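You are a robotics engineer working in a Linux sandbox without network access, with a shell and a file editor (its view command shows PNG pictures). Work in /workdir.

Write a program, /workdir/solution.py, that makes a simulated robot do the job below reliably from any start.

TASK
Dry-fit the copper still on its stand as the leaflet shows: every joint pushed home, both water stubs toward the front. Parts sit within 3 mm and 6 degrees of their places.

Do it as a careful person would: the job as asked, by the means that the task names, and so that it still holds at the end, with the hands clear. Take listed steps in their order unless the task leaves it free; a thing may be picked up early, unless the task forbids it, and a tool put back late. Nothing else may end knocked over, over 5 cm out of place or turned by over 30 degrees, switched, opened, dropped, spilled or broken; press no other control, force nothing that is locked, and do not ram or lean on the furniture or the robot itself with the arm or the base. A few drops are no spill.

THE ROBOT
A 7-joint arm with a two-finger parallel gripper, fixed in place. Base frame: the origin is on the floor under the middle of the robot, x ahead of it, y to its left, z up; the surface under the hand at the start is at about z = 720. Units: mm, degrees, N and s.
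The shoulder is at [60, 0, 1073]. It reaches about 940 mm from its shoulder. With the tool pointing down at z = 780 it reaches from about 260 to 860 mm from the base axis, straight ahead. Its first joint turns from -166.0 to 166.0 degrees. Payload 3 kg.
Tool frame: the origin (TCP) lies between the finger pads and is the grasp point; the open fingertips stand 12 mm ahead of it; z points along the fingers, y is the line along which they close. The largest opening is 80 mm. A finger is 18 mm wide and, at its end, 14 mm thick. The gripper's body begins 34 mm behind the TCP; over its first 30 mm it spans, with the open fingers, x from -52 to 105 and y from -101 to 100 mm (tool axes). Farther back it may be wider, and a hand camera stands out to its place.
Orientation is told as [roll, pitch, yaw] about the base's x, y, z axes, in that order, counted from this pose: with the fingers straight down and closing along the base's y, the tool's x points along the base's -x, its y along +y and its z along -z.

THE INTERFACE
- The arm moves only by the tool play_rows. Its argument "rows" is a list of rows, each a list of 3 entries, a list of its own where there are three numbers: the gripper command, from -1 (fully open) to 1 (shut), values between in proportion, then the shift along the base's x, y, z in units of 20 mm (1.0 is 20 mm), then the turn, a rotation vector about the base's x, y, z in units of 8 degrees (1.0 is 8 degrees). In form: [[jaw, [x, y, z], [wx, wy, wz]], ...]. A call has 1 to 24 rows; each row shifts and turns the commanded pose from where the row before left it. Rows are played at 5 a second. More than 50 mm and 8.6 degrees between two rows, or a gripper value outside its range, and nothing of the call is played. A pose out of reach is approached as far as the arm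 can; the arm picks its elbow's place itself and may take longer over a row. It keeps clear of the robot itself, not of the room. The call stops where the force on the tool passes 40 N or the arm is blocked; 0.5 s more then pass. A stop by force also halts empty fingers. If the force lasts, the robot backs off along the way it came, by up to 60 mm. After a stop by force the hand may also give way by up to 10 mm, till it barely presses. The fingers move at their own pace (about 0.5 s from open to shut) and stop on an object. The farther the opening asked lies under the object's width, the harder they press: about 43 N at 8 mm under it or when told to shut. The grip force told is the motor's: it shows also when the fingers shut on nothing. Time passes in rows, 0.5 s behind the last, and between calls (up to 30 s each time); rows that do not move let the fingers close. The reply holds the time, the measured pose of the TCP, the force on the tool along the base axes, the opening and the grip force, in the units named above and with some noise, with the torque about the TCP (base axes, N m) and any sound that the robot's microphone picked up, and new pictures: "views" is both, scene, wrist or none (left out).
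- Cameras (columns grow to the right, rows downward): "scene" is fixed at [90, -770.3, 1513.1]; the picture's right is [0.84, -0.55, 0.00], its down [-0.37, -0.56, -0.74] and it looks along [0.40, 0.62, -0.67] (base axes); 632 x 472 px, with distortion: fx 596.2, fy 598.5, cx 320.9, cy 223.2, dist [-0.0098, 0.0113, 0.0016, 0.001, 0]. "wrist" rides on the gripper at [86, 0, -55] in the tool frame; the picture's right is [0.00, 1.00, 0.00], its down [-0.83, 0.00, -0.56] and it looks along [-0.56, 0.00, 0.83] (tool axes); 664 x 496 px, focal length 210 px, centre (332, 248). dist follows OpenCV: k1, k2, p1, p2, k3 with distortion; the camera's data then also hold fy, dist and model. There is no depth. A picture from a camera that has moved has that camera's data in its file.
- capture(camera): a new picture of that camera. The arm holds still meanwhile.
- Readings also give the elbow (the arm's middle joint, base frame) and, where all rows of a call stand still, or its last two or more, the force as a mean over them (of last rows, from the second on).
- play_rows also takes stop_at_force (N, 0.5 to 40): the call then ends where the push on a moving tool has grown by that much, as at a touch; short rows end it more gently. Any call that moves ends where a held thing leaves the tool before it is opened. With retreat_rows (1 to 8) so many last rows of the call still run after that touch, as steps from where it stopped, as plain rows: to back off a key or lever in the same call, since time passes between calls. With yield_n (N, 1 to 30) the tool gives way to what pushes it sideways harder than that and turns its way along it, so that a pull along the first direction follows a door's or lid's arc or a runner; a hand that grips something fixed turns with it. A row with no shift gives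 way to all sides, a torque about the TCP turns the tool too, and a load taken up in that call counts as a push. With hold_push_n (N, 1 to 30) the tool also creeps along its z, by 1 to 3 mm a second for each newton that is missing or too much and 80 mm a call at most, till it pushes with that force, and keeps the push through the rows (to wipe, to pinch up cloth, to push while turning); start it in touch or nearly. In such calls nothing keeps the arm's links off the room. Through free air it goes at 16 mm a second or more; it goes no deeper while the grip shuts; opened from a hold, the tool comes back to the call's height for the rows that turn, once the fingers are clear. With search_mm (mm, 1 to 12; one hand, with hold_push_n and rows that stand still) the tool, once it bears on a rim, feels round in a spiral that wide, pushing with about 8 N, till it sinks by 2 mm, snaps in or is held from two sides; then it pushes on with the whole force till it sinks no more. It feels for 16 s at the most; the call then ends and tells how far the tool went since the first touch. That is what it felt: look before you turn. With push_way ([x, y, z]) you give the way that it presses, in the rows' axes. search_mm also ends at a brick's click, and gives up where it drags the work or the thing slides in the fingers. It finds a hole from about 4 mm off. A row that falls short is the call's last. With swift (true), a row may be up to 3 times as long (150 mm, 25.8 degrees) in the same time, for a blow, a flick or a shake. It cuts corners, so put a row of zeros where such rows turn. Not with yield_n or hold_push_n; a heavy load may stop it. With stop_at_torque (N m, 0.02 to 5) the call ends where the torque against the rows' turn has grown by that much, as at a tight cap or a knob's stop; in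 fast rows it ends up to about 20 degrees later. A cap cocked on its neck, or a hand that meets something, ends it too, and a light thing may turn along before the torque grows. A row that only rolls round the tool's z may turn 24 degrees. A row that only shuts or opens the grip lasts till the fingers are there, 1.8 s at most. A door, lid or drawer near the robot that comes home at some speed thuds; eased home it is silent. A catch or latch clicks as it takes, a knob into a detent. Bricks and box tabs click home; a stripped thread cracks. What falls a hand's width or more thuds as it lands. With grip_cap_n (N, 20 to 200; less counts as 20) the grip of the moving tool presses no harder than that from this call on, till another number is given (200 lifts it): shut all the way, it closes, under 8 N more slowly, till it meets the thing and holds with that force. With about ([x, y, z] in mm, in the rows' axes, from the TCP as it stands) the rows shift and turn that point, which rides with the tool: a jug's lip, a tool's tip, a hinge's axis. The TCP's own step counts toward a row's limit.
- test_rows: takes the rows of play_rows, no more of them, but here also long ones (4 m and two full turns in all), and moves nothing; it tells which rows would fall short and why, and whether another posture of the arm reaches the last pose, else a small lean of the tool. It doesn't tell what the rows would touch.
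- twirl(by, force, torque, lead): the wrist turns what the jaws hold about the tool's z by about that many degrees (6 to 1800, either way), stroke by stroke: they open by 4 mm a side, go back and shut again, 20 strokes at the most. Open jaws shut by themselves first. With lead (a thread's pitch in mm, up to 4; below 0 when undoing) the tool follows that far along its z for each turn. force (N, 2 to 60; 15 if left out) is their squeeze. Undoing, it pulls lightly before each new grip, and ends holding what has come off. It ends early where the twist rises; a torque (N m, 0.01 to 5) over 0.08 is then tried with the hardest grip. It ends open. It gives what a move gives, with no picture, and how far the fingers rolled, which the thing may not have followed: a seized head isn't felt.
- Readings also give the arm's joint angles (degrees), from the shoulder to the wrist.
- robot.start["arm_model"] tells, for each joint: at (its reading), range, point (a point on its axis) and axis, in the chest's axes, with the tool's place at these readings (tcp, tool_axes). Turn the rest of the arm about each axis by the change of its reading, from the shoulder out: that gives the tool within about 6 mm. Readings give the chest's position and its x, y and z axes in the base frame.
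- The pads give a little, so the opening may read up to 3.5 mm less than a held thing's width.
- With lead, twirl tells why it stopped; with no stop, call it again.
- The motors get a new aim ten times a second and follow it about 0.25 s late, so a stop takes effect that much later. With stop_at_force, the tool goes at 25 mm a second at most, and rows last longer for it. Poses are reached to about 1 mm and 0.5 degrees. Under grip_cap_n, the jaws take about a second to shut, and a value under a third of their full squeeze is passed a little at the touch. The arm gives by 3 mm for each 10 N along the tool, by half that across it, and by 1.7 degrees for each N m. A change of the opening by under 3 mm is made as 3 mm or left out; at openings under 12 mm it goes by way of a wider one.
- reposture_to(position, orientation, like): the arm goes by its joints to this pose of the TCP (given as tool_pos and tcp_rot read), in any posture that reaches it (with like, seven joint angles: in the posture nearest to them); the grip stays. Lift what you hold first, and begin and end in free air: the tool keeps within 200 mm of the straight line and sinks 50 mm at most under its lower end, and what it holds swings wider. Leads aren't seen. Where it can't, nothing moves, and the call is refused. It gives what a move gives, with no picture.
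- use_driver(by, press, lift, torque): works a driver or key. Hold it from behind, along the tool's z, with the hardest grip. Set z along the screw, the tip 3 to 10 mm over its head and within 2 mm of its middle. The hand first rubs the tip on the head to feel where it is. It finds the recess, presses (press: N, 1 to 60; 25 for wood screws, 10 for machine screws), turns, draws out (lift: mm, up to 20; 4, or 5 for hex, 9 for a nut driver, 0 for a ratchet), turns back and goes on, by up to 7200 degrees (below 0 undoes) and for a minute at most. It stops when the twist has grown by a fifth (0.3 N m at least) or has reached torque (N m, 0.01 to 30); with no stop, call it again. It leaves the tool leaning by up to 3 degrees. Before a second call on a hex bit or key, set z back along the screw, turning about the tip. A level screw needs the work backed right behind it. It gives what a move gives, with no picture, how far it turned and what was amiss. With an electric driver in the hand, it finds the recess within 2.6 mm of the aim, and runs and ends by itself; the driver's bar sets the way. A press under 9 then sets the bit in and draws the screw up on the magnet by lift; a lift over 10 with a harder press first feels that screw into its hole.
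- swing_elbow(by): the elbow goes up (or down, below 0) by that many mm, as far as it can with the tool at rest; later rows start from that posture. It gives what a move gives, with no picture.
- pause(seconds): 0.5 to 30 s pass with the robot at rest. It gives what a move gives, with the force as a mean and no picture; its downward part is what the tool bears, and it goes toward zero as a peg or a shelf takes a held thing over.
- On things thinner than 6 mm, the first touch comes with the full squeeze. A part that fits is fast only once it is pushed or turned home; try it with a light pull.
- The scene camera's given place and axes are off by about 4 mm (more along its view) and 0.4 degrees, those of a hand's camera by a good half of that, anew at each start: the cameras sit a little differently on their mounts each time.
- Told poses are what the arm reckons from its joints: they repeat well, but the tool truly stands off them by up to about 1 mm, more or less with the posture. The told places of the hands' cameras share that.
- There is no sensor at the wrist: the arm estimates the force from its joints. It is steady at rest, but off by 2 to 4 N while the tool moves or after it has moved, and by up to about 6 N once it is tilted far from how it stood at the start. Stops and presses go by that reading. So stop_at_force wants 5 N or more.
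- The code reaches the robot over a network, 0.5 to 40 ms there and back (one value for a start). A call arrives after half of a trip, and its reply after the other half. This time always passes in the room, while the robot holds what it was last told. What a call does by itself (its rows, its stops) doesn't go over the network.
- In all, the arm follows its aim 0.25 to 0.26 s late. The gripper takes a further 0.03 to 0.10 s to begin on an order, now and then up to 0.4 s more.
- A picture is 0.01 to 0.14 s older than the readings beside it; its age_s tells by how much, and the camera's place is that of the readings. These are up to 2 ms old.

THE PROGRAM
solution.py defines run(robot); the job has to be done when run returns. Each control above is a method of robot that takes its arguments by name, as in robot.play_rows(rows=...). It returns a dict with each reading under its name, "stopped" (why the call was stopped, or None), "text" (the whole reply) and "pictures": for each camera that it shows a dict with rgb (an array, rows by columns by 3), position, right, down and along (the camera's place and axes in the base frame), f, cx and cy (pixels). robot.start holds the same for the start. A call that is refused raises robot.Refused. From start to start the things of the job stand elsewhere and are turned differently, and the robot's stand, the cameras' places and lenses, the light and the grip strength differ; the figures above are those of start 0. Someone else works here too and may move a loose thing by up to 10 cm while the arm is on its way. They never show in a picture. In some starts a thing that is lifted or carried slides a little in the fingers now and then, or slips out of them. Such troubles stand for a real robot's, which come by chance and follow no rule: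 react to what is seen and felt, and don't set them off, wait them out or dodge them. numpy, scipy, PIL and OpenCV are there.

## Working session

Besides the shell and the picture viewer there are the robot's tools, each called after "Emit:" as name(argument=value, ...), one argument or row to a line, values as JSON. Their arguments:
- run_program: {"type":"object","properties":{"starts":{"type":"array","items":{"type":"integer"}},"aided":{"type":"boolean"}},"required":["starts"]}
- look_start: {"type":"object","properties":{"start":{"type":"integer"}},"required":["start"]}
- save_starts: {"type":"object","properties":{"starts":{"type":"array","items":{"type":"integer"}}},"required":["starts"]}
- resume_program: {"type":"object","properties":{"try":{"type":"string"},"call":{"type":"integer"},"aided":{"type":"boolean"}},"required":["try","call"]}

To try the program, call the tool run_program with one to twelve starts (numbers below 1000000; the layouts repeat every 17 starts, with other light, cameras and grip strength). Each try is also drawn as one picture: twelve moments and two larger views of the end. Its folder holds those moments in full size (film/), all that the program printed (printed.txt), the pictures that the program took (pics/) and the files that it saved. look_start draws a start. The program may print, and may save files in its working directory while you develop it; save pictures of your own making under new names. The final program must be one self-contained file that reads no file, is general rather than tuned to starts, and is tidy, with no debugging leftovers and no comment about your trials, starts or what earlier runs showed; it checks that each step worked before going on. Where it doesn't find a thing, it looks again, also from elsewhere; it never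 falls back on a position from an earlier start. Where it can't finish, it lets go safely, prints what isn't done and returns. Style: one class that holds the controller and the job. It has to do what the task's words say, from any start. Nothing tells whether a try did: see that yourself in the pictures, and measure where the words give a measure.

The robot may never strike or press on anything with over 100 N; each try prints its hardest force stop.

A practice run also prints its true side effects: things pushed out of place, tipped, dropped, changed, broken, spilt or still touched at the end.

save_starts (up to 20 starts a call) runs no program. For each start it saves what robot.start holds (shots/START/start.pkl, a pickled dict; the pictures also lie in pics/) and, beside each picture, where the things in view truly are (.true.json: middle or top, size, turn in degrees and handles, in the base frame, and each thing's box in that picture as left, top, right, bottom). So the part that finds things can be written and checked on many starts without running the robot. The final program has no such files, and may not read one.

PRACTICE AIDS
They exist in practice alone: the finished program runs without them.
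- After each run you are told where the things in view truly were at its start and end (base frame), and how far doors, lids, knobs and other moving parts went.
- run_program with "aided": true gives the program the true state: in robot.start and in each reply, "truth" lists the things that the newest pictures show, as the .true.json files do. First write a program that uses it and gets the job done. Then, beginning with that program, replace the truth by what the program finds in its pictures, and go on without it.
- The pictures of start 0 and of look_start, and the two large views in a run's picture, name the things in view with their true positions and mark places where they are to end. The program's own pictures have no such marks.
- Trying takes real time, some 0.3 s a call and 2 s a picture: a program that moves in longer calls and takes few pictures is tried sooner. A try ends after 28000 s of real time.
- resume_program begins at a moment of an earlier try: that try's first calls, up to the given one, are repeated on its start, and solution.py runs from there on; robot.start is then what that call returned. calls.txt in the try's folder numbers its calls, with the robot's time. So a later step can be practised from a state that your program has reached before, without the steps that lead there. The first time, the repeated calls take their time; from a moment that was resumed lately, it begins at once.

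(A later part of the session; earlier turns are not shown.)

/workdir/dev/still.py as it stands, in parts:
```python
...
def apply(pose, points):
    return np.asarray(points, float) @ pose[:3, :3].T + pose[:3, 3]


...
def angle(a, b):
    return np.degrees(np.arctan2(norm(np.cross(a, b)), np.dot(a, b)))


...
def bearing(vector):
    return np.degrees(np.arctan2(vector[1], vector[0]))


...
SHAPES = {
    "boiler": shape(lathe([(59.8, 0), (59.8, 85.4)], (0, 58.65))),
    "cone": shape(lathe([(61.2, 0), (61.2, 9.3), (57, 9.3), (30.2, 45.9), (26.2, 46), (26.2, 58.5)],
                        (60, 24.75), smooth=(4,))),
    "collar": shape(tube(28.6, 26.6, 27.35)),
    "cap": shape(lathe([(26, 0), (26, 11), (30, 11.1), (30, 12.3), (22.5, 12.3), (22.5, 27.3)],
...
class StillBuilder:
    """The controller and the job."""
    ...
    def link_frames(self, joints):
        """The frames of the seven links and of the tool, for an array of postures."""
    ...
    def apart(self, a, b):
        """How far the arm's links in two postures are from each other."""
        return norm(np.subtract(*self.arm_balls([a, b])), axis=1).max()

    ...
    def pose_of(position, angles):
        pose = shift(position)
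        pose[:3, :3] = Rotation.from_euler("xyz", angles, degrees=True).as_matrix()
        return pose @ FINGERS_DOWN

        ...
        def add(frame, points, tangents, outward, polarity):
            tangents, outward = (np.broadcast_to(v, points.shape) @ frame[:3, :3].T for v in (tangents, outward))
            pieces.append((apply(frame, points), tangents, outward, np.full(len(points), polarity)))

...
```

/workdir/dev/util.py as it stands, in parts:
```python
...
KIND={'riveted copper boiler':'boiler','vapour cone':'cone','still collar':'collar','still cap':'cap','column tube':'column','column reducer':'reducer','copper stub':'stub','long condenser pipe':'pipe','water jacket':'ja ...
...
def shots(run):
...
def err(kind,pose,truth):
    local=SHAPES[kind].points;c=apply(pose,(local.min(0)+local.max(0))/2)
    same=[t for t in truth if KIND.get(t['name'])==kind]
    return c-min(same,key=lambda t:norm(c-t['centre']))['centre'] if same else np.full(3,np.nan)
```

```bash
cd /workdir && cat dev/lg.sh dev/odd.sh dev/ed.py; grep -n "SLID" runs/0{18,19,20}*/log.txt | cut -c1-170
```

```text
#!/bin/bash
# lg.sh RUN [pattern] [width]
sed 's/  */ /g; s/ F \[[^]]*\]$//; s/ [0-9]*s [0-9]*r v/ v/; s/np.float64//g; s/ (the readings are.*//; s/; the commanded.*//; s/ out of the fingers//' /workdir/runs/$1*/log.txt | grep -E "${2:-.}" | cut -c1-${3:-170}
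#!/bin/bash
# odd.sh RUNPREFIX [width] [maxlines]: unusual lines
for d in /workdir/runs/$1*; do echo "## $(basename $d) $(grep "TRUTH copper stub" $d/log.txt | awk '{printf "%s ", $8}')"; sed 's/  */ /g; s/ F \[[^]]*\]$//; s/ [0-9]*s [0-9]*r v/ v/; s/np.float64//g; s/ (the readings are.*//; s/; the commanded.*//' $d/log.txt | grep -E "SETBACK|STRAYED|STOP|SOUND|SLID|NOT HOME|stock|missing \['|staging|Traceback|Error|plug [1-9]" | cut -c1-${2:-130} | head -${3:-12}; done
def sub(p,a,b,cnt=1):
    p='/workdir/dev/src/'+p; s=open(p).read(); assert a in s,(p,a); open(p,'w').write(s.replace(a,b) if cnt==0 else s.replace(a,b,cnt))
def block(p,a,b,new):
    p='/workdir/dev/src/'+p; s=open(p).read(); i=s.index(a); j=s.index(b,i) if b else len(s); open(p,'w').write(s[:i]+new+s[j:])
runs/018_start102/log.txt:171:[570 860s 1061r v120] SLID [ 0.08 -0.02  0.03] [1.24 0.18 0.02] F [1. 0. 2.]
runs/018_start104/log.txt:105:[364 525s 633r v80] SLID [-4.61 -0.22  3.61] [-0.01 12.75  0.27] F [-1. -1.  1.]
runs/018_start104/log.txt:110:[381 553s 664r v83] SLID [-1.95  0.17  0.15] [-0.12 12.65  0.18] F [-1. -1.  0.]
runs/018_start104/log.txt:176:[587 931s 1196r v127] SLID [ 1.34 -0.03 -0.49] [-0.    0.41  0.06] F [1. 1. 0.]
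runs/018_start105/log.txt:107:[366 508s 556r v83] SLID [-2.14  0.12  1.49] [0.04 7.03 0.15] F [-1. -2.  1.]
runs/018_start105/log.txt:134:[442 680s 819r v100] SLID [ 1.54 -0.04 -0.53] [ 0.04 -0.65  0.09] F [-0.  0.  0.]
runs/018_start105/log.txt:176:[568 902s 1098r v121] SLID [ 1.04 -0.   -0.4 ] [0.01 0.15 0.25] F [-1.  0.  0.]
runs/018_start105/log.txt:186:[602 948s 1157r v126] SLID [-0.3   0.12 -2.5 ] [-0.1  -0.25  0.49] F [-0. -2.  1.]
runs/018_start108/log.txt:105:[369 515s 608r v78] SLID [-1.54  0.15  0.66] [-0.01  6.64 -0.12] F [ 2. -6. -2.]
runs/018_start108/log.txt:108:[377 529s 625r v80] SLID [ 0.1  -0.16 -0.21] [ 0.04 -0.94  0.03] F [ 2. -4.  0.]
runs/018_start108/log.txt:116:[399 570s 673r v84] SLID [-0.91 -0.07  0.48] [ 0.02 -2.58  0.  ] F [ 3. -7.  0.]
runs/018_start108/log.txt:119:[407 586s 692r v86] SLID [-0.03  0.12  0.14] [-0.06  1.17 -0.05] F [-0. -6. -1.]
runs/018_start108/log.txt:131:[442 669s 827r v93] SLID [ 2.1   0.05 -0.88] [-0.01 -0.29  0.02] F [ 0. -2. -0.]
runs/018_start109/log.txt:66:[213 301s 338r v52] SLID [-0.49  0.13  1.14] [-0.04 -0.74 -0.12] F [-1. -3. -0.]
runs/018_start109/log.txt:106:[345 514s 605r v80] SLID [-3.31 -0.03  2.5 ] [-0.03  9.62  0.06] F [-0. -3.  2.]
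runs/018_start109/log.txt:109:[354 526s 620r v82] SLID [-1.99  0.02  0.47] [ 0.11 13.08 -0.11] F [-1. -3.  2.]
runs/018_start109/log.txt:137:[457 726s 882r v109] SLID [ 1.37  0.01 -0.72] [ 0.    0.61 -0.05] F [-0. -2.  1.]
runs/018_start114/log.txt:152:[496 754s 959r v102] SLID [ 1.42 -0.07 -0.72] [-0.    0.49  0.21] F [-1. -3. -1.]
runs/018_start114/log.txt:171:[556 840s 1081r v113] SLID [-0.94 -0.08 -2.24] [-0.26  0.48  0.15] F [-0. -2. -3.]
runs/018_start117/log.txt:105:[362 530s 624r v80] SLID [-4.29 -0.23  2.76] [ 0.24 12.12  0.28] F [-1. -1. -2.]
runs/018_start117/log.txt:108:[370 540s 639r v82] SLID [-3.04  0.07  0.96] [-0.01 16.01 -0.08] F [-2. -2. -3.]
runs/018_start117/log.txt:125:[438 664s 790r v99] SLID [-0.15 -0.01  0.05] [ 1.04 -1.46 -0.01] F [ 0. -1. -4.]
runs/018_start117/log.txt:175:[599 969s 1258r v126] SLID [4.37 0.12 0.91] [-0.73 -1.81  0.54] F [-0. -1. -0.]
runs/018_start117/log.txt:194:[654 1069s 1400r v135] SLID [ 1.34  0.02 -0.64] [0.02 0.43 0.19] F [-1. -3. -3.]
runs/019_start107/log.txt:124:[424 656s 1191r v94] SLID 0.61 [ 2.93  0.04 -1.65] [0.02 0.83 0.18] F [ 0. -3.  2.]
runs/019_start112/log.txt:84:[287 375s 582r v52] SLID 0.63 [ 0.23 -0.01 15.52] [-0.01  0.09  0.  ] F [ 1. -0. -0.]
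runs/019_start115/log.txt:127:[436 690s 1264r v90] SLID 0.80 [0.93 0.09 0.35] [-0.14  1.79  0.48] F [-2. -1. -3.]
runs/019_start116/log.txt:134:[494 770s 1306r v101] SLID 0.60 [1.26 0.03 0.36] [0.01 2.27 0.11] F [ 0. -2. -3.]
runs/019_start116/log.txt:196:[689 1070s 1724r v134] SLID 0.47 [ 1.92 -0.05  0.97] [-0.02  0.99  0.05] F [ 2. -1. -4.]
runs/019_start119/log.txt:23:[63 94s 122r v18] SLID 0.65 [-0.46  0.06  5.89] [-0.07 -0.11  0.  ] F [-1.  1. -6.]
runs/020_start123/log.txt:153:[587 738s 1080r v141] SLID 0.62 [ 2.   -0.28  1.53] [ 0.01 -0.02 -0.01] F [-1. -1. -0.]
runs/020_start123/log.txt:247:[943 1332s 2196r v216] SLID 0.82 [ 2.15 -0.1  -0.11] [ 0.04 -4.58  0.28] F [-1. -3.  2.]
runs/020_start123/log.txt:387:[1543 2166s 3561r v276] SLID 0.56 [-3.46  0.21  1.7 ] [ 0.81  1.22 -0.61] F [-0.  1.  1.]
runs/020_start124/log.txt:53:[187 253s 405r v39] SLID 0.67 [-0.17  0.05  6.8 ] [-0.    0.01 -0.  ] F [-1.  1. -0.]
runs/020_start125/log.txt:154:[577 781s 1273r v128] SLID 0.59 [2.47 0.03 1.15] [-0.02  0.15 -0.04] F [-0.  1. -0.]
runs/020_start125/log.txt:203:[735 1034s 1740r v164] SLID 0.53 [ 1.73 -0.44  3.  ] [-0.37  7.9  -0.22] F [2. 1. 1.]
runs/020_start125/log.txt:231:[819 1170s 2015r v179] SLID 0.37 [-3.85  0.03 10.74] [-0.08 12.68 -0.45] F [ 1.  0. -1.]
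runs/020_start126/log.txt:97:[374 493s 703r v89] SLID 0.58 [-0.22  0.    2.28] [ 0.   -0.18 -0.04] F [ 4.  0. -4.]
runs/020_start126/log.txt:108:[409 538s 764r v96] SLID 0.75 [-0.09 -0.08  3.93] [0.05 0.01 0.  ] F [ 2.  0. -2.]
runs/020_start126/log.txt:152:[570 779s 1184r v131] SLID 0.72 [-4.92  0.01  1.57] [ 0. -0. -0.] F [ 1. -2.  0.]
runs/020_start127/log.txt:139:[525 760s 1155r v113] SLID 0.64 [-1.57 -0.01  1.86] [ 0.28 -0.84  0.45] F [-1.  0. -3.]
runs/020_start127/log.txt:208:[754 1122s 1752r v162] SLID 0.67 [-0.05 -0.04  0.13] [0.   6.52 0.04] F [ 1. -1. -0.]
runs/020_start128/log.txt:255:[964 1461s 2634r v189] SLID 0.66 [-3.17  0.27  1.52] [ 1.3   2.04 -0.9 ] F [-2. -6. -0.]
runs/020_start129/log.txt:210:[733 1181s 2091r v158] SLID 0.38 [ 3.57  0.03 -2.17] [-0.84  9.87  0.51] F [-0.  0.  0.]
runs/020_start131/log.txt:128:[469 671s 1032r v101] SLID 0.84 [-4.84 -0.05  1.18] [ 0.  0. -0.] F [-1.  1. -1.]
runs/020_start131/log.txt:189:[682 1038s 1650r v144] SLID 0.56 [ 4.6  -0.29  3.43] [ 0.01 -0.   -0.01] F [-2.  2.  4.]
runs/020_start131/log.txt:285:[1100 1541s 2703r v171] SLID 0.47 [ 4.14 -0.22  0.71] [ 0.25 -1.13 -0.11] F [-2.  1.  1.]
runs/020_start131/log.txt:365:[1445 1917s 3415r v181] SLID 0.68 [4.72 0.06 0.52] [-0.69  1.18 -1.06] F [-3.  0.  0.]
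```

```bash
cd /workdir && for r in 123 125 127 128 129 131; do echo "## $r"; dev/lg.sh 020_start$r "plan (lower|upper) tee|staging (lower|upper) tee|gripped (1[5-9]|2[2-6])\.[0-9]* (17.9|24.6)|SLID|SETBACK|measure tee" 150 | head -40; done | cut -c1-150 | head -150
```

```text
## 123
[63 v16] SETBACK the boiler slipped
[214 v49] SETBACK the cap slipped
[262 v61] SETBACK the cap slipped
[307 v73] SETBACK the cap slipped
[434 v99] SETBACK the reducer slipped
[482 v111] SETBACK injected drop at [-195. -23. 367.]
[526 v123] SETBACK the reducer slipped
[587 v141] SLID 0.62 [ 2. -0.28 1.53] [ 0.01 -0.02 -0.01]
[663 v155] SETBACK the pipe slipped
[737 v173] measure tee 0.56 [-0.34 0.35 -0.55] [-0.03 -0.01 -0.1 ] | est-true [-0.16 -0.66 -0.45] yaw -45.0/-44 tilt 180/179.8
[744 v173] gripped 25.30 24.60 [-0.07 -0.79 0.42] [ 0.07 0.43 -0.01]
[748 v173] staging lower tee 0.85 [0. 0. 9.] [0. 0. 1.] 180.00
[754 v175] measure tee 0.61 [ 0.59 -0.41 0.06] [-0.19 0.11 5.14] | est-true [-0.44 0.17 -0.19] yaw -114.0/-114 tilt 180/179.8
[758 v175] gripped 25.30 24.60 [ 0.4 -0.08 0.27] [ 0.03 0.15 -0.04]
[762 v176] SETBACK the tee slipped
[764 v176] SETBACK injected drop at [-255. -101. 475.]
[796 v185] plan lower tee 2.62 [7.42 0. 6. ] [-0.93 0. 0.37] 0
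[802 v187] measure tee 0.67 [-0.02 -0.07 0.07] [0.21 0. 0.33] | est-true [ 0.24 -0.74 -0.65] yaw -86.0/-86 tilt 91/90.1
[808 v187] gripped 24.40 24.60 [ 0.33 -0.22 -0.44] [ 0.18 -0.06 -0.03]
[858 v197] measure tee 0.51 [ 0.48 -1.06 0.25] [ 0.67 0.01 -0.12] | est-true [-0.64 -0.94 -0.32] yaw -135.0/-135 tilt 179/178.4
[869 v199] measure tee 0.53 [ 0.3 0.55 -0.46] [ 0.65 -0. 1.83] | est-true [ 0.8 -0.22 0.18] yaw -135.0/-133 tilt 178/177.8
[889 v202] SETBACK the jacket slipped
[943 v216] measure tee 0.00 [0. 0. 0.] [0. 0. 0.] | est-true [ 0.8 -0.22 0.18] yaw -136.0/-133 tilt 178/177.8
[943 v216] SLID 0.82 [ 2.15 -0.1 -0.11] [ 0.04 -4.58 0.28]
[970 v218] measure tee 0.49 [-0.02 0.99 0.26] [-2. 0.4 -0.48] | est-true [-0.46 -0.2 -0.37] yaw -135.0/-134 tilt 180/179.8
[970 v218] plan upper tee 3.91 [ 6.3 0. 60.93] [-0.79 0. -0.62] 0
[979 v220] measure tee 0.67 [0.08 0.33 0. ] [ 0. 0. -0.03] | est-true [0.75 0.17 0.21] yaw 23.0/22 tilt 0/0.0
[983 v220] gripped 17.60 17.90 [-0.09 -0.07 0.02] [ 0.1 -0.01 -0.09]
[1036 v230] measure tee 0.54 [ 1.08 -0.04 0.29] [-0.88 -0.89 -0.4 ] | est-true [-0.29 -0.08 -0.33] yaw -134.0/-135 tilt 0/1.5
[1051 v232] measure tee 0.54 [0.18 1.03 0.21] [ 1.2 -0.31 1.45] | est-true [-0.15 1.22 -0.24] yaw -135.0/-133 tilt 1/0.6
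[1066 v235] SETBACK the swan neck slipped
[1123 v250] SETBACK the swan neck slipped
[1539 v275] SETBACK the swan neck did not find its joint
[1543 v276] SLID 0.56 [-3.46 0.21 1.7 ] [ 0.81 1.22 -0.61]
[1823 v291] measure tee 0.51 [ 0.18 -0.18 0.22] [-0.24 0.31 -1.7 ] | est-true [-0.58 -0.35 -0.1 ] yaw -135.0/-136 tilt 180/179.8
[1823 v291] measure tee 0.46 [-0.98 -1.11 0.07] [-0.06 0.85 -2.69] | est-true [ 0.07 -0.63 -0.09] yaw -134.0/-136 tilt 0/0.5
## 125
[97 v23] SETBACK the cone slipped
[179 v42] SETBACK the collar slipped
[332 v74] SETBACK a part is no longer where it was
[377 v86] SETBACK the reducer slipped
[514 v116] plan lower tee 6.49 [-7.42 0. 2. ] [0.93 0. 0.37] 0
[524 v118] measure tee 0.74 [-0.25 0.32 -0.33] [-0. -0.01 0.51] | est-true [-0.48 0.14 -0.75] yaw -90.0/-89 tilt 180/179.9
[528 v118] gripped 24.20 24.60 [-0.52 -0.13 -0.49] [0.07 0.23 0.14]
[577 v128] measure tee 0.60 [-0.59 0.2 -0.02] [-0.4 -0.49 0.51] | est-true [-1.31 -0.07 -0.99] yaw 180.0/-180 tilt 179/178.1
[577 v128] SLID 0.59 [2.47 0.03 1.15] [-0.02 0.15 -0.04]
[588 v130] measure tee 0.61 [ 1.03 -1.35 -0.05] [1.83 0.38 2.09] | est-true [-0.46 0.26 -1.01] yaw -180.0/-178 tilt 180/179.4
[611 v135] measure tee 0.00 [0. 0. 0.] [0. 0. 0.] | est-true [-0.46 0.26 -0.01] yaw -180.0/-178 tilt 178/179.4
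[629 v137] measure tee 0.52 [-0.05 -0.83 -0.08] [ 0.31 0.64 -0.63] | est-true [-0.83 -0.34 -1.01] yaw 180.0/-178 tilt 179/179.4
[629 v137] plan upper tee 5.81 [-4. 0. 52.] [ 1. 0. -0.] 60
[638 v139] measure tee 0.55 [ 0.24 0.21 -0.03] [ 0.09 0.61 -0.3 ] | est-true [-0.23 0.25 -0.42] yaw -96.0/-99 tilt 92/90.7
[642 v139] gripped 17.70 17.90 [0.41 0.15 0.03] [-0.14 -0.1 -0.23]
[645 v140] SETBACK the tee slipped
[676 v149] plan upper tee 7.92 [-6.78 0. 60.24] [ 0.85 0. -0.53] 30
[683 v151] measure tee 0.65 [-0.14 0.04 0.14] [0.41 0.05 0.25] | est-true [-0.66 -0.82 0.37] yaw -103.0/-103 tilt 91/90.3
[687 v151] gripped 17.70 17.90 [-0.38 -0.03 -0.42] [-0.17 -0.13 0.11]
[689 v152] SETBACK the tee slipped
[691 v152] SETBACK injected drop at [196. 38. 89.]
[723 v161] plan upper tee 9.03 [-6.78 0. 56.24] [ 0.85 0. -0.53] 75
[730 v163] measure tee 0.66 [0.05 0.23 0.04] [ 0.03 0.08 -0.01] | est-true [-0.31 -0.89 -0.38] yaw -96.0/-96 tilt 91/91.0
[734 v163] gripped 17.70 17.90 [-0.34 0.17 0.38] [-0.08 -0.09 -0.06]
[735 v164] SLID 0.53 [ 1.73 -0.44 3. ] [-0.37 7.9 -0.22]
[767 v170] measure tee 0.59 [-0.25 0.4 0.14] [-0.4 -0.55 0.47] | est-true [-0.71 -0.21 -0.83] yaw -102.0/-101 tilt 0/1.1
[771 v170] gripped 24.40 24.60 [-0.11 -0.5 -0.29] [0.13 0.03 0.07]
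[808 v177] measure tee 0.56 [ 0.11 0.3 -0.33] [-0.27 0.08 -0.47] | est-true [-0.76 0.63 -1.04] yaw 179.0/179 tilt 0/1.1
[819 v179] measure tee 0.55 [-0.25 -0.58 -0.01] [-0.26 0.35 -3.59] | est-true [-0.79 0.59 -1.01] yaw 176.0/176 tilt 0/1.5
[819 v179] SLID 0.37 [-3.85 0.03 10.74] [-0.08 12.68 -0.45]
[836 v181] measure tee 0.60 [-1.28 0.88 0.34] [ 0.85 -0.2 16.04] | est-true [-0.09 0.22 -0.7 ] yaw -169.0/-168 tilt 0/1.1
[849 v184] SETBACK the stub is not on its seat
[921 v201] measure tee 0.63 [ 0.55 -0.79 0.2 ] [-0.14 -1.28 -1.46] | est-true [-0.22 -0.33 -0.65] yaw -169.0/-170 tilt 0/0.3
[938 v203] measure tee 0.69 [-0.69 -0.21 -0.19] [-0.58 0.04 -8.57] | est-true [-0.96 -0.17 -0.83] yaw -179.0/-178 tilt 0/0.9
[1000 v214] measure tee 0.61 [ 0.11 0.52 -0.17] [-0.19 0.2 -0.3 ] | est-true [-0.82 0.12 -1.15] yaw -180.0/-179 tilt 180/179.6
[1000 v214] measure tee 0.53 [ 0.32 -0.05 -0.48] [ 0.12 1.58 -1.86] | est-true [-0.84 -0.06 -1.12] yaw -179.0/180 tilt 0/1.7
## 127
[214 v44] SETBACK the column slipped
[384 v81] plan lower tee 6.72 [-7.42 0. 2. ] [0.93 0. 0.37] 0
[392 v83] measure tee 0.72 [-0.57 0.18 -1.14] [ 0.02 -0.03 0.43] | est-true [-0.12 0.81 -1.66] yaw -90.0/-89 tilt 180/179.9
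[397 v83] gripped 24.10 24.60 [-0.29 -0.07 0.42] [ 0.11 0.16 -0.06]
[402 v84] SETBACK the tee slipped
[472 v99] SETBACK the stub slipped
[525 v113] measure tee 0.61 [ 0.23 -0.49 -0.15] [ 0.47 0.15 -0.7 ] | est-true [-0.62 0.79 -1.11] yaw 175.0/173 tilt 178/177.6
[525 v113] SLID 0.64 [-1.57 -0.01 1.86] [ 0.28 -0.84 0.45]
[536 v115] measure tee 0.60 [-0.18 1.16 0.02] [-1.56 -0.51 0.48] | est-true [-0.55 0.11 -1.19] yaw 175.0/174 tilt 178/178.6
[544 v117] measure tee 0.63 [0.28 0.05 0.04] [-0.04 0.29 0.2 ] | est-true [-0.41 1.11 -1.11] yaw 175.0/174 tilt 179/178.9
[555 v119] measure tee 0.62 [-1.57 1.74 -0.16] [-1.49 -1.33 3.88] | est-true [-0.34 1.66 -0.44] yaw -180.0/178 tilt 177/177.6
[571 v122] SETBACK the jacket slipped
[626 v136] measure tee 0.00 [0. 0. 0.] [0. 0. 0.] | est-true [-0.34 1.66 -0.44] yaw -180.0/178 tilt 177/177.6
[641 v138] measure tee 0.54 [ 2.06 -0.99 0.03] [0.92 2.15 2.86] | est-true [-0.36 0.81 -1.17] yaw -180.0/-179 tilt 180/179.7
[641 v138] plan upper tee 4.88 [ 5.66 0. 61.66] [-0.71 0. -0.71] 0
[650 v140] measure tee 0.71 [-0.8 -0.07 -0.13] [-0. 0. -0.12] | est-true [ 0.19 0.57 -0.99] yaw -63.0/-63 tilt 0/0.0
[654 v140] gripped 17.60 17.90 [ 0.04 0.24 -0.11] [ 0.12 -0.03 0.01]
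[698 v148] SETBACK the stub slipped
[754 v162] measure tee 0.62 [ 0.16 -0.53 0.69] [-0.41 -0.1 0.62] | est-true [ 0.12 0.36 -0.83] yaw 180.0/180 tilt 0/0.3
[754 v162] SLID 0.67 [-0.05 -0.04 0.13] [0. 6.52 0.04]
[769 v164] measure tee 0.62 [0.4 1.75 0.8 ] [ 0.42 -3.54 1.73] | est-true [-0.25 0.66 -0.52] yaw -179.0/-178 tilt 4/3.3
[780 v166] SETBACK no room for the hand at the swan neck
[842 v177] measure tee 0.53 [ 0.44 -0.13 0.05] [ 0.3 0.55 -1.15] | est-true [-0.2 0.97 -1.05] yaw -180.0/180 tilt 180/179.3
[842 v177] measure tee 0.51 [ 0.58 -0.85 -0.59] [0.27 1.45 1.88] | est-true [ 0.07 0.4 -0.9 ] yaw -179.0/-177 tilt 2/1.9
## 128
[106 v23] SETBACK the cone slipped
[202 v45] SETBACK the cap slipped
[259 v60] SETBACK the column slipped
[387 v89] SETBACK the stub slipped
[475 v110] measure tee 0.64 [ 0.15 0.09 -0.23] [-0.07 0. -0.32] | est-true [ 0.82 -0.38 0.02] yaw -45.0/-45 tilt 180/179.9
[480 v110] gripped 25.70 24.60 [0.24 0.14 0.24] [-0.11 -0.16 -0.18]
[484 v110] plan lower tee 5.08 [-7.61 0. 2.53] [0.95 0. 0.31] 0
[493 v112] measure tee 0.67 [ 0.32 0.14 -0.17] [-0.12 0.09 0.72] | est-true [ 0.08 -0.22 -0.25] yaw -105.0/-104 tilt 180/179.9
[497 v112] gripped 24.70 24.60 [-0.21 0.11 -0.28] [-0.17 0.04 -0.04]
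[543 v122] measure tee 0.56 [-0.68 0.07 0.17] [ 0.18 -0.49 1.03] | est-true [ 0.1 -0.7 -0.38] yaw -135.0/-135 tilt 179/179.1
[554 v124] measure tee 0.55 [-0.2 -1.3 0.15] [ 2.03 -0.44 0.4 ] | est-true [ 0.15 -0.01 0.56] yaw -135.0/-134 tilt 178/178.4
[575 v127] SETBACK the jacket slipped
[654 v145] measure tee 0.00 [0. 0. 0.] [0. 0. 0.] | est-true [ 0.15 -0.01 0.56] yaw -135.0/-134 tilt 178/178.4
[672 v147] measure tee 0.56 [ 0.97 0.72 -0.25] [-1.12 0.75 -0.26] | est-true [ 0.72 0.17 -0.53] yaw -135.0/-134 tilt 180/179.8
[672 v147] plan upper tee 3.55 [ 6.3 0. 37.93] [-0.79 0. -0.62] 0
[681 v149] measure tee 0.70 [-0.32 0.01 0.23] [-0. 0. 1.49] | est-true [0.31 0.08 0.42] yaw 47.0/47 tilt 0/0.0
[685 v149] gripped 24.00 24.60 [-0.17 0.04 0.01] [-0.18 0.1 0.03]
[743 v159] measure tee 0.57 [0.15 0.14 1.4 ] [-0.09 0.17 0.57] | est-true [ 0.17 -0.29 -0.24] yaw -131.0/-131 tilt 0/0.4
[757 v161] measure tee 0.56 [ 0.26 0.15 -0.23] [-0.09 -0.41 -2.55] | est-true [-0.01 0.11 -0.49] yaw -135.0/-133 tilt 0/0.0
[774 v164] SETBACK injected drop at [-107. -219. 300.]
[964 v189] SLID 0.66 [-3.17 0.27 1.52] [ 1.3 2.04 -0.9 ]
[1016 v195] measure tee 0.55 [-0.25 -0.28 0.38] [-0.1 0.25 -1.76] | est-true [ 0.19 -0.01 -0.12] yaw -135.0/-136 tilt 180/179.9
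[1016 v195] measure tee 0.50 [-0.88 -1.31 0.19] [-0.85 0.64 -3.5 ] | est-true [ 0.13 -0.48 -0.18] yaw -135.0/-137 tilt 0/1.0
## 129
[327 v71] measure tee 0.74 [-0.26 0.17 -0.46] [-0.05 -0.01 -0.36] | est-true [-0.58 -0.52 -0.65] yaw -45.0/-45 tilt 180/179.9
[333 v71] gripped 25.60 24.60 [-0.25 0.01 -0.09] [ 0.21 -0.11 0.2 ]
[337 v71] plan lower tee 4.88 [-7.61 0. 2.53] [0.95 0. 0.31] 0
[345 v73] measure tee 0.78 [-0.04 0.85 -0.02] [-0.2 0.08 0.49] | est-true [-0.54 0.39 -0.69] yaw -105.0/-104 tilt 180/180.0
[349 v73] gripped 24.80 24.60 [-0.1 -0.12 0.07] [-0.07 0.13 -0.21]
[352 v74] SETBACK the tee slipped
[382 v83] plan lower tee 6.28 [-7.61 0. 2.53] [0.95 0. 0.31] 0
[390 v85] measure tee 0.80 [ 0.41 1.16 -0.12] [-0.09 0.03 0.22] | est-true [-0.42 -0.3 -0.44] yaw -107.0/-107 tilt 180/179.8
[396 v85] gripped 24.20 24.60 [-0.12 -0.24 0.21] [ 0.08 0.02 -0.28]
[439 v95] measure tee 0.64 [-1.06 -0.28 -0.34] [ 0.37 -0.56 -0.2 ] | est-true [-1.39 -0.19 -0.59] yaw -135.0/-135 tilt 180/179.8
[450 v97] measure tee 0.67 [-0.21 -0.59 -0.19] [ 1.39 -0.72 1.26] | est-true [-0.13 -0.18 0.04] yaw -135.0/-134 tilt 178/178.3
[472 v102] measure tee 0.00 [0. 0. 0.] [0. 0. 0.] | est-true [-0.13 -0.18 0.04] yaw -135.0/-134 tilt 178/178.3
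[490 v104] measure tee 0.60 [ 0.6 1.1 -0.39] [-1.63 0.88 0.24] | est-true [-0.95 0.07 -1.14] yaw -135.0/-133 tilt 180/179.7
[490 v104] plan upper tee 4.53 [ 6.3 0. 60.93] [-0.79 0. -0.62] 0
[498 v106] measure tee 0.78 [ 0.01 0.47 -0.37] [ 0. 0. -1.17] | est-true [ 0.15 0.04 -0.26] yaw -57.0/-57 tilt 0/0.0
[503 v106] gripped 17.80 17.90 [ 0.13 -0.26 0.28] [-0. 0.06 0.05]
[542 v114] SETBACK the stub slipped
[594 v128] measure tee 0.69 [0.19 0.65 0.96] [-0.49 -1.1 0.59] | est-true [-0.59 0.41 -0.32] yaw -135.0/-134 tilt 0/1.3
[611 v130] measure tee 0.69 [-0.33 -0.72 -0.42] [ 0.99 -0.37 -0.43] | est-true [-0.14 -0.77 -0.86] yaw -135.0/-135 tilt 1/1.2
[629 v133] SETBACK the swan neck slipped
[676 v145] SETBACK the swan neck slipped
[733 v158] SLID 0.38 [ 3.57 0.03 -2.17] [-0.84 9.87 0.51]
[746 v160] SETBACK no room for the hand at the swan neck
[755 v162] SETBACK no room for the hand at the swan neck
[862 v173] SETBACK the arm does not take the planned posture
[909 v186] measure tee 0.60 [ 0.31 -0.25 0.18] [ 0.17 0.13 -2.05] | est-true [-0.9 -0.91 -0.96] yaw -135.0/-135 tilt 180/179.9
```

```bash
cd /workdir && cat > dev/ev_held.py <<'E'
import sys; sys.path.insert(0,'/workdir/dev')
from util import *
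run=sys.argv[1]; a,c=int(sys.argv[2]),int(sys.argv[3])
d=pickle.load(open(glob.glob(f'/workdir/runs/{run}*')[0]+'/shots.pkl','rb'))
for i,s in enumerate(d['shots']):
    if a<=i<=c:
        st=pickle.loads(s['state']); h=st['held']
        if h:
            tool=StillBuilder.pose_of(s['reading']['tool_pos'],s['reading']['tcp_rot']); P=tool@h.in_hand
            e=err(h.kind,P,s['truth'])
            local=SHAPES[h.kind].points;cc=apply(P,(local.min(0)+local.max(0))/2)
            t=min([t for t in s['truth'] if KIND.get(t['name'])==h.kind] or [None],key=lambda t:norm(cc-t['centre']) if t else 0)
            print(i,s['call'],h.kind,'err(tool)',tool[:3,:3].T@e,'base',e,'tilt',t and t['tilt'],round(angle(P[:3,2],Z),1),'yaw',t and t['yaw'],round(bearing(P[:3,0])),'toolz',tool[:3,2],'axis in tool',h.in_hand[:3,2],'q %.2f'%h.look.quality)
E
python3 dev/ev_held.py 020_start123 250 277; python3 dev/ev_held.py 020_start128 165 191;  python3 dev/ev_held.py 020_start131 140 185; dev/lg.sh 020_start123 . 140 | awk -F'[][ ]' '$2>1123 && $2<1230' | head -30
```

```text
264 1187 swan neck err(tool) [-1.08  0.22  3.86] base [-0.11 -0.4  -4.  ] tilt 100 89.9 yaw -34.0 145 toolz [ 0.08  0.16 -0.98] axis in tool [ 0.98 -0.    0.17] q 0.55
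265 1194 swan neck err(tool) [-1.57 -0.07  3.27] base [-0.65  0.73 -3.49] tilt 100 90.0 yaw -134.0 45 toolz [ 0.12 -0.13 -0.98] axis in tool [ 0.98 -0.    0.17] q 0.57
268 1213 swan neck err(tool) [-0.51  0.51  2.24] base [-0.38 -1.12 -2.04] tilt 100 89.9 yaw -135.0 45 toolz [-0.18 -0.18 -0.97] axis in tool [0. 1. 0.] q 0.55
269 1219 swan neck err(tool) [-1.17  0.35  2.09] base [2.4  0.02 0.35] tilt 10 0.1 yaw -45.0 135 toolz [ 0.87  0.5  -0.  ] axis in tool [0. 1. 0.] q 0.53
270 1221 swan neck err(tool) [-1.61  0.65  2.07] base [ 2.6  -0.38  0.65] tilt 10 0.1 yaw -45.0 135 toolz [ 0.87  0.5  -0.  ] axis in tool [0. 1. 0.] q 0.53
271 1257 swan neck err(tool) [-0.22  0.09  2.29] base [2.1  0.94 0.11] tilt 10 0.3 yaw -45.0 135 toolz [0.87 0.5  0.01] axis in tool [ 0.  1. -0.] q 0.53
272 1259 swan neck err(tool) [0.25 0.1  1.87] base [1.5  1.14 0.11] tilt 9 0.3 yaw -45.0 135 toolz [0.87 0.5  0.01] axis in tool [ 0.  1. -0.] q 0.53
273 1360 swan neck err(tool) [0.89 0.25 0.44] base [-0.06  0.99  0.25] tilt 8 0.2 yaw -45.0 135 toolz [ 0.87  0.5  -0.  ] axis in tool [ 0.  1. -0.] q 0.53
274 1362 swan neck err(tool) [ 1.09 -0.03  0.91] base [ 0.25  1.4  -0.03] tilt 8 0.1 yaw -45.0 135 toolz [ 0.87  0.5  -0.  ] axis in tool [ 0.  1. -0.] q 0.53
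275 1543 swan neck err(tool) [ 3.68  0.7  -1.71] base [3.29 2.37 0.71] tilt 93 89.7 yaw -134.0 46 toolz [-0.18 -0.19 -0.97] axis in tool [ 0.  1. -0.] q 0.53
178 827 swan neck err(tool) [-1.97 -1.66  5.4 ] base [-0.14  2.59 -5.39] tilt 124 90.0 yaw 133.0 -47 toolz [-0.  0. -1.] axis in tool [ 0.  1. -0.] q 0.55
179 834 swan neck err(tool) [-0.96 -1.27  6.04] base [-1.56  0.22 -6.04] tilt 124 89.9 yaw -135.0 45 toolz [ 0. -0. -1.] axis in tool [ 0.  1. -0.] q 0.55
182 849 swan neck err(tool) [-0.2  -0.27  2.29] base [-0.73 -0.35 -2.17] tilt 100 89.8 yaw -135.0 45 toolz [-0.17 -0.18 -0.97] axis in tool [ 0.  1. -0.] q 0.55
183 855 swan neck err(tool) [-0.84  0.11  1.67] base [1.86 0.12 0.11] tilt 10 0.3 yaw -45.0 135 toolz [ 0.86  0.5  -0.01] axis in tool [ 0.  1. -0.] q 0.54
184 857 swan neck err(tool) [-0.52  0.52  2.31] base [2.26 0.72 0.51] tilt 10 0.3 yaw -45.0 135 toolz [ 0.86  0.5  -0.01] axis in tool [ 0.  1. -0.] q 0.54
185 882 swan neck err(tool) [0.82 0.   1.17] base [0.6  1.3  0.01] tilt 9 0.2 yaw -45.0 135 toolz [0.86 0.5  0.  ] axis in tool [ 0.  1. -0.] q 0.54
186 884 swan neck err(tool) [0.65 0.3  1.07] base [0.6  1.1  0.31] tilt 9 0.2 yaw -45.0 135 toolz [0.86 0.5  0.  ] axis in tool [ 0.  1. -0.] q 0.54
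187 961 swan neck err(tool) [ 3.05  0.37 -1.24] base [-2.61  2.01  0.38] tilt 4 0.2 yaw -43.0 135 toolz [ 0.86  0.5  -0.  ] axis in tool [ 0.  1. -0.] q 0.54
188 963 swan neck err(tool) [ 3.05 -0.23 -1.01] base [-2.41  2.12 -0.22] tilt 4 0.2 yaw -43.0 135 toolz [ 0.86  0.5  -0.  ] axis in tool [ 0.  1. -0.] q 0.54
143 682 tee err(tool) [-6.03 -0.91 -1.19] base [ 5.47 -2.53 -1.5 ] tilt 99 90.1 yaw -108.0 -105 toolz [-0.43  0.08 -0.9 ] axis in tool [-0.9  -0.   -0.43] q 0.55
144 690 tee err(tool) [-1.87 -0.48  2.43] base [-3.03  0.18  0.65] tilt 9 0.3 yaw 108.0 105 toolz [-0.9  -0.09 -0.43] axis in tool [-0.9   0.   -0.43] q 0.56
145 692 tee err(tool) [-1.   -0.66  2.47] base [-2.71  0.39 -0.15] tilt 9 0.3 yaw 108.0 105 toolz [-0.9  -0.09 -0.43] axis in tool [-0.9   0.   -0.43] q 0.56
146 734 tee err(tool) [-1.19 -0.68  2.71] base [-3.01  0.35 -0.07] tilt 9 0.4 yaw 109.0 105 toolz [-0.9  -0.1  -0.43] axis in tool [-0.9   0.   -0.43] q 0.56
147 736 tee err(tool) [-0.51 -1.    2.21] base [-2.31  0.75 -0.47] tilt 9 0.4 yaw 109.0 105 toolz [-0.9  -0.1  -0.43] axis in tool [-0.9   0.   -0.43] q 0.56
148 828 tee err(tool) [-1.19 -1.07  2.48] base [-2.84  0.8   0.03] tilt 9 0.4 yaw 108.0 104 toolz [-0.9  -0.08 -0.42] axis in tool [-0.9   0.   -0.43] q 0.56
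149 830 tee err(tool) [-1.29 -1.03  2.  ] base [-2.44  0.8   0.33] tilt 9 0.4 yaw 108.0 104 toolz [-0.9  -0.08 -0.42] axis in tool [-0.9   0.   -0.43] q 0.56
150 1012 tee err(tool) [-1.26 -1.41  2.12] base [ 1.1   1.42 -2.2 ] tilt 99 89.9 yaw 43.0 45 toolz [ 0.41 -0.2  -0.89] axis in tool [-0.9   0.   -0.43] q 0.56
155 1037 tee err(tool) [-0.36 -1.05  0.14] base [ 0.64  0.91 -0.05] tilt 91 90.2 yaw 44.0 45 toolz [ 0.58 -0.3  -0.76] axis in tool [-0.79  0.   -0.62] q 0.55
170 1100 tee err(tool) [-5.52  1.26  0.44] base [-3.21  3.81 -2.72] tilt 99 90.2 yaw -151.0 -155 toolz [ 0.15 -0.4  -0.9 ] axis in tool [-0.91  0.   -0.42] q 0.55
171 1106 tee err(tool) [-0.44  0.87  1.4 ] base [-1.03  1.34 -0.21] tilt 9 1.7 yaw 171.0 180 toolz [-0.1   0.9  -0.42] axis in tool [-0.9   0.   -0.44] q 0.47
172 1108 tee err(tool) [-0.73  0.45  1.33] base [-0.63  1.44  0.09] tilt 9 1.7 yaw 171.0 180 toolz [-0.1   0.9  -0.42] axis in tool [-0.9   0.   -0.44] q 0.47
173 1144 tee err(tool) [-0.07  0.33  1.91] base [-0.54  1.71 -0.74] tilt 8 1.7 yaw 171.0 -180 toolz [-0.11  0.9  -0.42] axis in tool [-0.9   0.   -0.44] q 0.47
174 1146 tee err(tool) [-0.55  1.11  1.54] base [-1.3   1.47 -0.16] tilt 8 1.6 yaw 171.0 180 toolz [-0.11  0.9  -0.42] axis in tool [-0.9   0.   -0.44] q 0.47
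175 1244 tee err(tool) [-1.17  0.9   1.82] base [-1.15  2.03  0.27] tilt 9 1.7 yaw 171.0 180 toolz [-0.1   0.9  -0.42] axis in tool [-0.9   0.   -0.44] q 0.47
176 1246 tee err(tool) [-0.34  1.17  1.69] base [-1.35  1.53 -0.43] tilt 9 1.7 yaw 171.0 180 toolz [-0.1   0.9  -0.42] axis in tool [-0.9   0.   -0.44] q 0.47
177 1427 tee err(tool) [-0.31  0.6   2.77] base [ 0.02 -1.32 -2.53] tilt 100 90.1 yaw -132.0 -135 toolz [ 0.24 -0.39 -0.89] axis in tool [-0.9   0.   -0.44] q 0.47
180 1445 tee err(tool) [-4.87  0.45 -0.03] base [-3.85  3.01 -0.06] tilt 92 90.5 yaw -132.0 -133 toolz [ 0.1   0.1  -0.99] axis in tool [-1.  0.  0.] q 0.55
181 1451 tee err(tool) [-0.13 -0.17 -0.89] base [ 0.17 -0.89  0.13] tilt 2 2.4 yaw -180.0 -179 toolz [ 0.  1. -0.] axis in tool [-1.    0.02  0.02] q 0.69
182 1453 tee err(tool) [0.06 0.03 0.01] base [-0.03  0.01 -0.07] tilt 2 2.4 yaw -180.0 -179 toolz [ 0.  1. -0.] axis in tool [-1.    0.02  0.02] q 0.69
[1155 v259] kit again 0.72 [ 0.13 0.18 -0.16] [-0.01 -0. 0.03]
[1155 v259] stock: gone ['swan neck'] found [('swan neck', 1.39)]
[1170 v262] found swan neck 1.46 [341.12 298.74 737.89] [0.56 0.83 0. ] | est-true [ 0.27 0.66 -4.1 ] yaw -35.0/146 tilt 100/90.0
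[1170 v262] missing []
[1170 v262] === checkpoint 13
[1170 v262] staging swan neck 9.62 [75. 7.88 4.61] [-0. -0.98 0.17] 90.00
[1182 v264] measure swan neck 0.54 [ 0.3 -1.61 -0.04] [ 0.12 0.11 -0.8 ] | est-true [ 0.78 -1.09 -4.12] yaw -35.0/145 tilt 100/89.9
[1186 v264] gripped 18.40 18.20 [ 0.38 0.18 -0.04] [-0.03 -0.1 -0.14]
[1187 v265] held swan neck 0.55 0.53
[1194 v266] held swan neck 0.57 0.65
[1198 v266] === checkpoint 13
[1198 v266] plan swan neck 4.22 [ 2.07 7.73 27.1 ] [-0.26 -0.97 0. ] 180
[1208 v268] measure swan neck 0.54 [-0.75 -1.97 0.13] [ 0.19 -0.09 0.61] | est-true [-0.54 -1. -2.01] yaw -135.0/46 tilt 100/90.1
[1212 v268] gripped 14.80 15.60 [ 0.12 -0.13 -0.21] [-0.07 -0.21 -0.17]
[1213 v269] held swan neck 0.55 0.51
[1222 v271] measure stub 0.64 [ 1.01 0.06 -0.92] [-0.04 0. 0. ] | est-true [ 0.86 0.2 -1.16] yaw 154.0/-135 tilt 0/0.2
[1222 v271] measure pipe 0.52 [ 0. -0. -0.29] [0.51 0.17 0. ] | est-true [ 1.06 -0.34 -0.53] yaw 146.0/-45 tilt 0/0.5
[1222 v271] held swan neck 0.53 0.49
[1224 v271] enter 13 [ 0.3 -1.81 0. ] 11.49 [ 0.41 -0.45]
[1227 v271] enter 13 [-0.3 -2.16 0. ] 11.59 [ 0.36 -0.26]
```

```bash
cd /workdir && cat > dev/ev_held2.py <<'E'
import sys; sys.path.insert(0,'/workdir/dev')
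from util import *
kind=sys.argv[1]
for run in sorted(glob.glob('/workdir/runs/0[12][890]_*')):
    d=pickle.load(open(run+'/shots.pkl','rb')); prev=None
    for i,s in enumerate(d['shots']):
        st=pickle.loads(s['state']); h=st['held']
        if h and not prev and h.kind==kind and s['truth']:
            tool=StillBuilder.pose_of(s['reading']['tool_pos'],s['reading']['tcp_rot']); P=tool@h.in_hand
            e=err(h.kind,P,s['truth']); G=inv(h.in_hand)
            local=SHAPES[h.kind].points;cc=apply(P,(local.min(0)+local.max(0))/2)
            t=min([t for t in s['truth'] if KIND.get(t['name'])==h.kind] or [None],key=lambda t:norm(cc-t['centre']) if t else 0)
            c=apply(G,[(x,0,z) for x in (-9,9) for z in (-9,12)])
            if kind!='tee' or G[2,3]>44: print(run[-12:],i,'tcp',G[:3,3].round(1),'edge z %.1f'%c[:,2].min(),'err(part)',P[:3,:3].T@e,'tilt',t and t['tilt'],round(angle(P[:3,2],Z),1))
        prev=h
E
python3 dev/ev_held2.py tee
```

```text
Traceback (most recent call last):
  File "/workdir/dev/ev_held2.py", line 5, in <module>
    d=pickle.load(open(run+'/shots.pkl','rb')); prev=None
                  ~~~~^^^^^^^^^^^^^^^^^^^^^^^
FileNotFoundError: [Errno 2] No such file or directory: '/workdir/runs/010_start10/shots.pkl'
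```

```bash
cd /workdir && sed -i "s#glob.glob('/workdir/runs/0\[12\]\[890\]_\*')#glob.glob('/workdir/runs/019_*')+glob.glob('/workdir/runs/02?_*')#" dev/ev_held2.py && python3 dev/ev_held2.py tee; python3 dev/ev_held2.py "swan neck" | grep -v "tilt [0-5] "
```

```text
019_start106 94 tcp [-3.3 -5.7 60.8] edge z 46.4 err(part) [ 0.21  0.43 -0.3 ] tilt 0 0.0
019_start107 105 tcp [ 0.  -0.2 56.4] edge z 43.2 err(part) [ 1.06 -0.21 -0.02] tilt 0 0.4
019_start110 92 tcp [-1.5  5.6 61.7] edge z 46.9 err(part) [ 0.67 -0.32 -0.67] tilt 0 0.0
019_start112 100 tcp [ 5.4 -3.1 60.7] edge z 46.2 err(part) [ 0.18 -0.14 -0.02] tilt 0 0.0
019_start116 112 tcp [-3.2 -3.2 62.5] edge z 47.6 err(part) [ 1.79 -1.77 -0.68] tilt 0 0.3
020_start121 137 tcp [-0.  -0.  56.5] edge z 42.5 err(part) [-0.07 -0.03  0.37] tilt 1 0.1
020_start122 104 tcp [-2.9 -5.  61.9] edge z 47.0 err(part) [-0.55 -1.15  1.47] tilt 0 0.1
020_start122 119 tcp [-1.6 -2.7 58.9] edge z 44.4 err(part) [ 0.03 -1.37  1.44] tilt 0 0.2
020_start123 220 tcp [-3.2 -5.5 60.9] edge z 46.5 err(part) [ 0.69 -0.1   0.21] tilt 0 0.0
020_start125 139 tcp [ 3.7 -1.6 52.4] edge z 43.4 err(part) [-0.27  0.4   0.9 ] tilt 92 90.7
020_start125 151 tcp [ 3.5 -5.3 59.9] edge z 45.9 err(part) [ 1.15  0.29 -0.45] tilt 92 90.3
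020_start125 163 tcp [ 3.5 -6.3 55.9] edge z 41.9 err(part) [-0.75  2.24  2.8 ] tilt 98 91.0
020_start126 178 tcp [-3.2 -5.6 60.9] edge z 46.4 err(part) [ 0.7   0.49 -0.64] tilt 1 0.1
020_start127 140 tcp [-1.5  5.6 61.5] edge z 46.7 err(part) [-0.61  0.38 -1.  ] tilt 0 0.1
020_start129 106 tcp [ 5.7 -3.3 61.2] edge z 46.7 err(part) [ 0.08  0.22 -0.26] tilt 0 0.1
020_start131 143 tcp [-0.8 -5.4 53.4] edge z 40.1 err(part) [1.14 1.36 5.95] tilt 99 90.1
020_start131 155 tcp [-2.4 -5.7 61. ] edge z 46.5 err(part) [ 1.1  -0.11  0.19] tilt 91 90.2
020_start131 170 tcp [-0.9  7.4 55.1] edge z 41.9 err(part) [ 1.58 -2.57  4.81] tilt 99 90.2
020_start131 180 tcp [ 0.   4.2 49.9] edge z 40.8 err(part) [0.45 0.05 4.87] tilt 92 90.5
020_start123 249 tcp [26.9  7.4 29.1] edge z 29.1 err(part) [ 0.54 -1.79 -1.31] tilt 99 90.0
020_start123 264 tcp [75.   7.8  5. ] edge z -5.5 err(part) [-0.22 -3.99 -0.4 ] tilt 100 89.9
020_start123 268 tcp [ 2.1  7.5 27.1] edge z 27.1 err(part) [-1.07 -2.04  0.51] tilt 100 89.9
020_start123 278 tcp [-23.    8.   27.1] edge z 27.1 err(part) [ 0.28 -1.9   0.45] tilt 101 89.9
020_start128 163 tcp [ 1.8  8.1 27.1] edge z 27.1 err(part) [ 0.37 -0.29  0.52] tilt 95 90.4
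020_start128 178 tcp [25.4  8.2 27.1] edge z 27.1 err(part) [-1.98 -5.4  -1.66] tilt 124 90.0
020_start128 182 tcp [ 2.3  8.  27.1] edge z 27.1 err(part) [-0.79 -2.16 -0.27] tilt 100 89.8
020_start129 144 tcp [-75.    7.9   4.2] edge z -6.3 err(part) [-0.04 -0.87 -0.26] tilt 100 100.5
020_start129 156 tcp [-75.    7.9   4.4] edge z -6.0 err(part) [-0.36 -1.34  0.82] tilt 100 100.3
020_start129 164 tcp [-75.    7.7   6. ] edge z -3.0 err(part) [-0.46 -1.93  0.75] tilt 100 101.0
020_start129 168 tcp [ 2.2  7.2 27.1] edge z 27.1 err(part) [-1.45 -3.08  0.16] tilt 100 89.7
```

```bash
cd /workdir && cat > /tmp/q.py <<'E'
import sys; sys.path.insert(0,'/workdir/dev')
from util import *
b,at,S=shots('020_start121')
rows=[]
for run in sorted(glob.glob('/workdir/runs/019_*')+glob.glob('/workdir/runs/020_*')):
    d=pickle.load(open(run+'/shots.pkl','rb'))
    b.shoulder=np.add(d['start']["chest position"], d['start']['arm_model']["point"][0])
    for c,name,kw,r in d['trace']:
        if name=='reposture_to' and r['joint angles']:
            like=np.array(kw['like']); q=np.array(r['joint angles']); F=b.link_frames(like)[0]
            w=F[5,:3,3]-b.shoulder; t=F[7,:3,3]-b.shoulder
            rows.append((b.apart(like,q),norm(w),norm(w[:2]),norm(t[:2]),*like))
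R=np.array(rows); print(len(R))
np.set_printoptions(precision=0)
print(R[R[:,0]>30])
for lo,hi in ((0,140),(140,150),(150,155),(155,160),(160,163),(163,170)):
    m=(R[:,7]>lo)&(R[:,7]<=hi); print('q4',lo,hi,m.sum(),(R[m,0]>30).sum())
for lo,hi in ((-90,-70),(-70,-60),(-60,-50),(-50,-40),(-40,90)):
    m=(R[:,5]>lo)&(R[:,5]<=hi); print('q2',lo,hi,m.sum(),(R[m,0]>30).sum())
for lo,hi in ((0,150),(150,180),(180,210),(210,240),(240,270),(270,900)):
    m=(R[:,2]>lo)&(R[:,2]<=hi); print('wr',lo,hi,m.sum(),(R[m,0]>30).sum())
E
python3 /tmp/q.py
```

```text
1408
[[ 144.  505.  503.  591.   77.   30.   -6.  118.    5.   33.   68.]
 [ 121.  564.  564.  652.   18.   30.   -4.  104.    2.   46.  -77.]
 [  32.  283.   40.  169.  -89.  -87.    0.  162.   41.  113.  -89.]
 [  82.  611.  548.  633.   34.   14.    7.   91.   -3.   76. -111.]
 [  74.  307.  192.  204.  -72.  -61.   25.  157.   29.  106.   16.]
 [ 145.  666.  639.  592.   46.   35.   13.   71.   34.  116.  -75.]
 [ 166.  576.  571.  635.   83.   30.  -29.  101.   19.   60.   59.]
 [  63.  436.  368.  403.   54.  -20.   30.  133.    3.   79.  -30.]
 [ 264.  259.   69.  285.   72.  -83.    2.  166. -102.   39. -164.]
 [ 161.  478.  409.  445.  -63.  -48.   66.  124.   -3.   77.   79.]]
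q4 0 140 1092 7
q4 140 150 184 0
q4 150 155 55 0
q4 155 160 26 1
q4 160 163 18 1
q4 163 170 33 1
q2 -90 -70 7 2
q2 -70 -60 6 1
q2 -60 -50 10 0
q2 -50 -40 27 1
q2 -40 90 1358 6
wr 0 150 8 2
wr 150 180 4 0
wr 180 210 9 1
wr 210 240 21 0
wr 240 270 31 0
wr 270 900 1335 7
```

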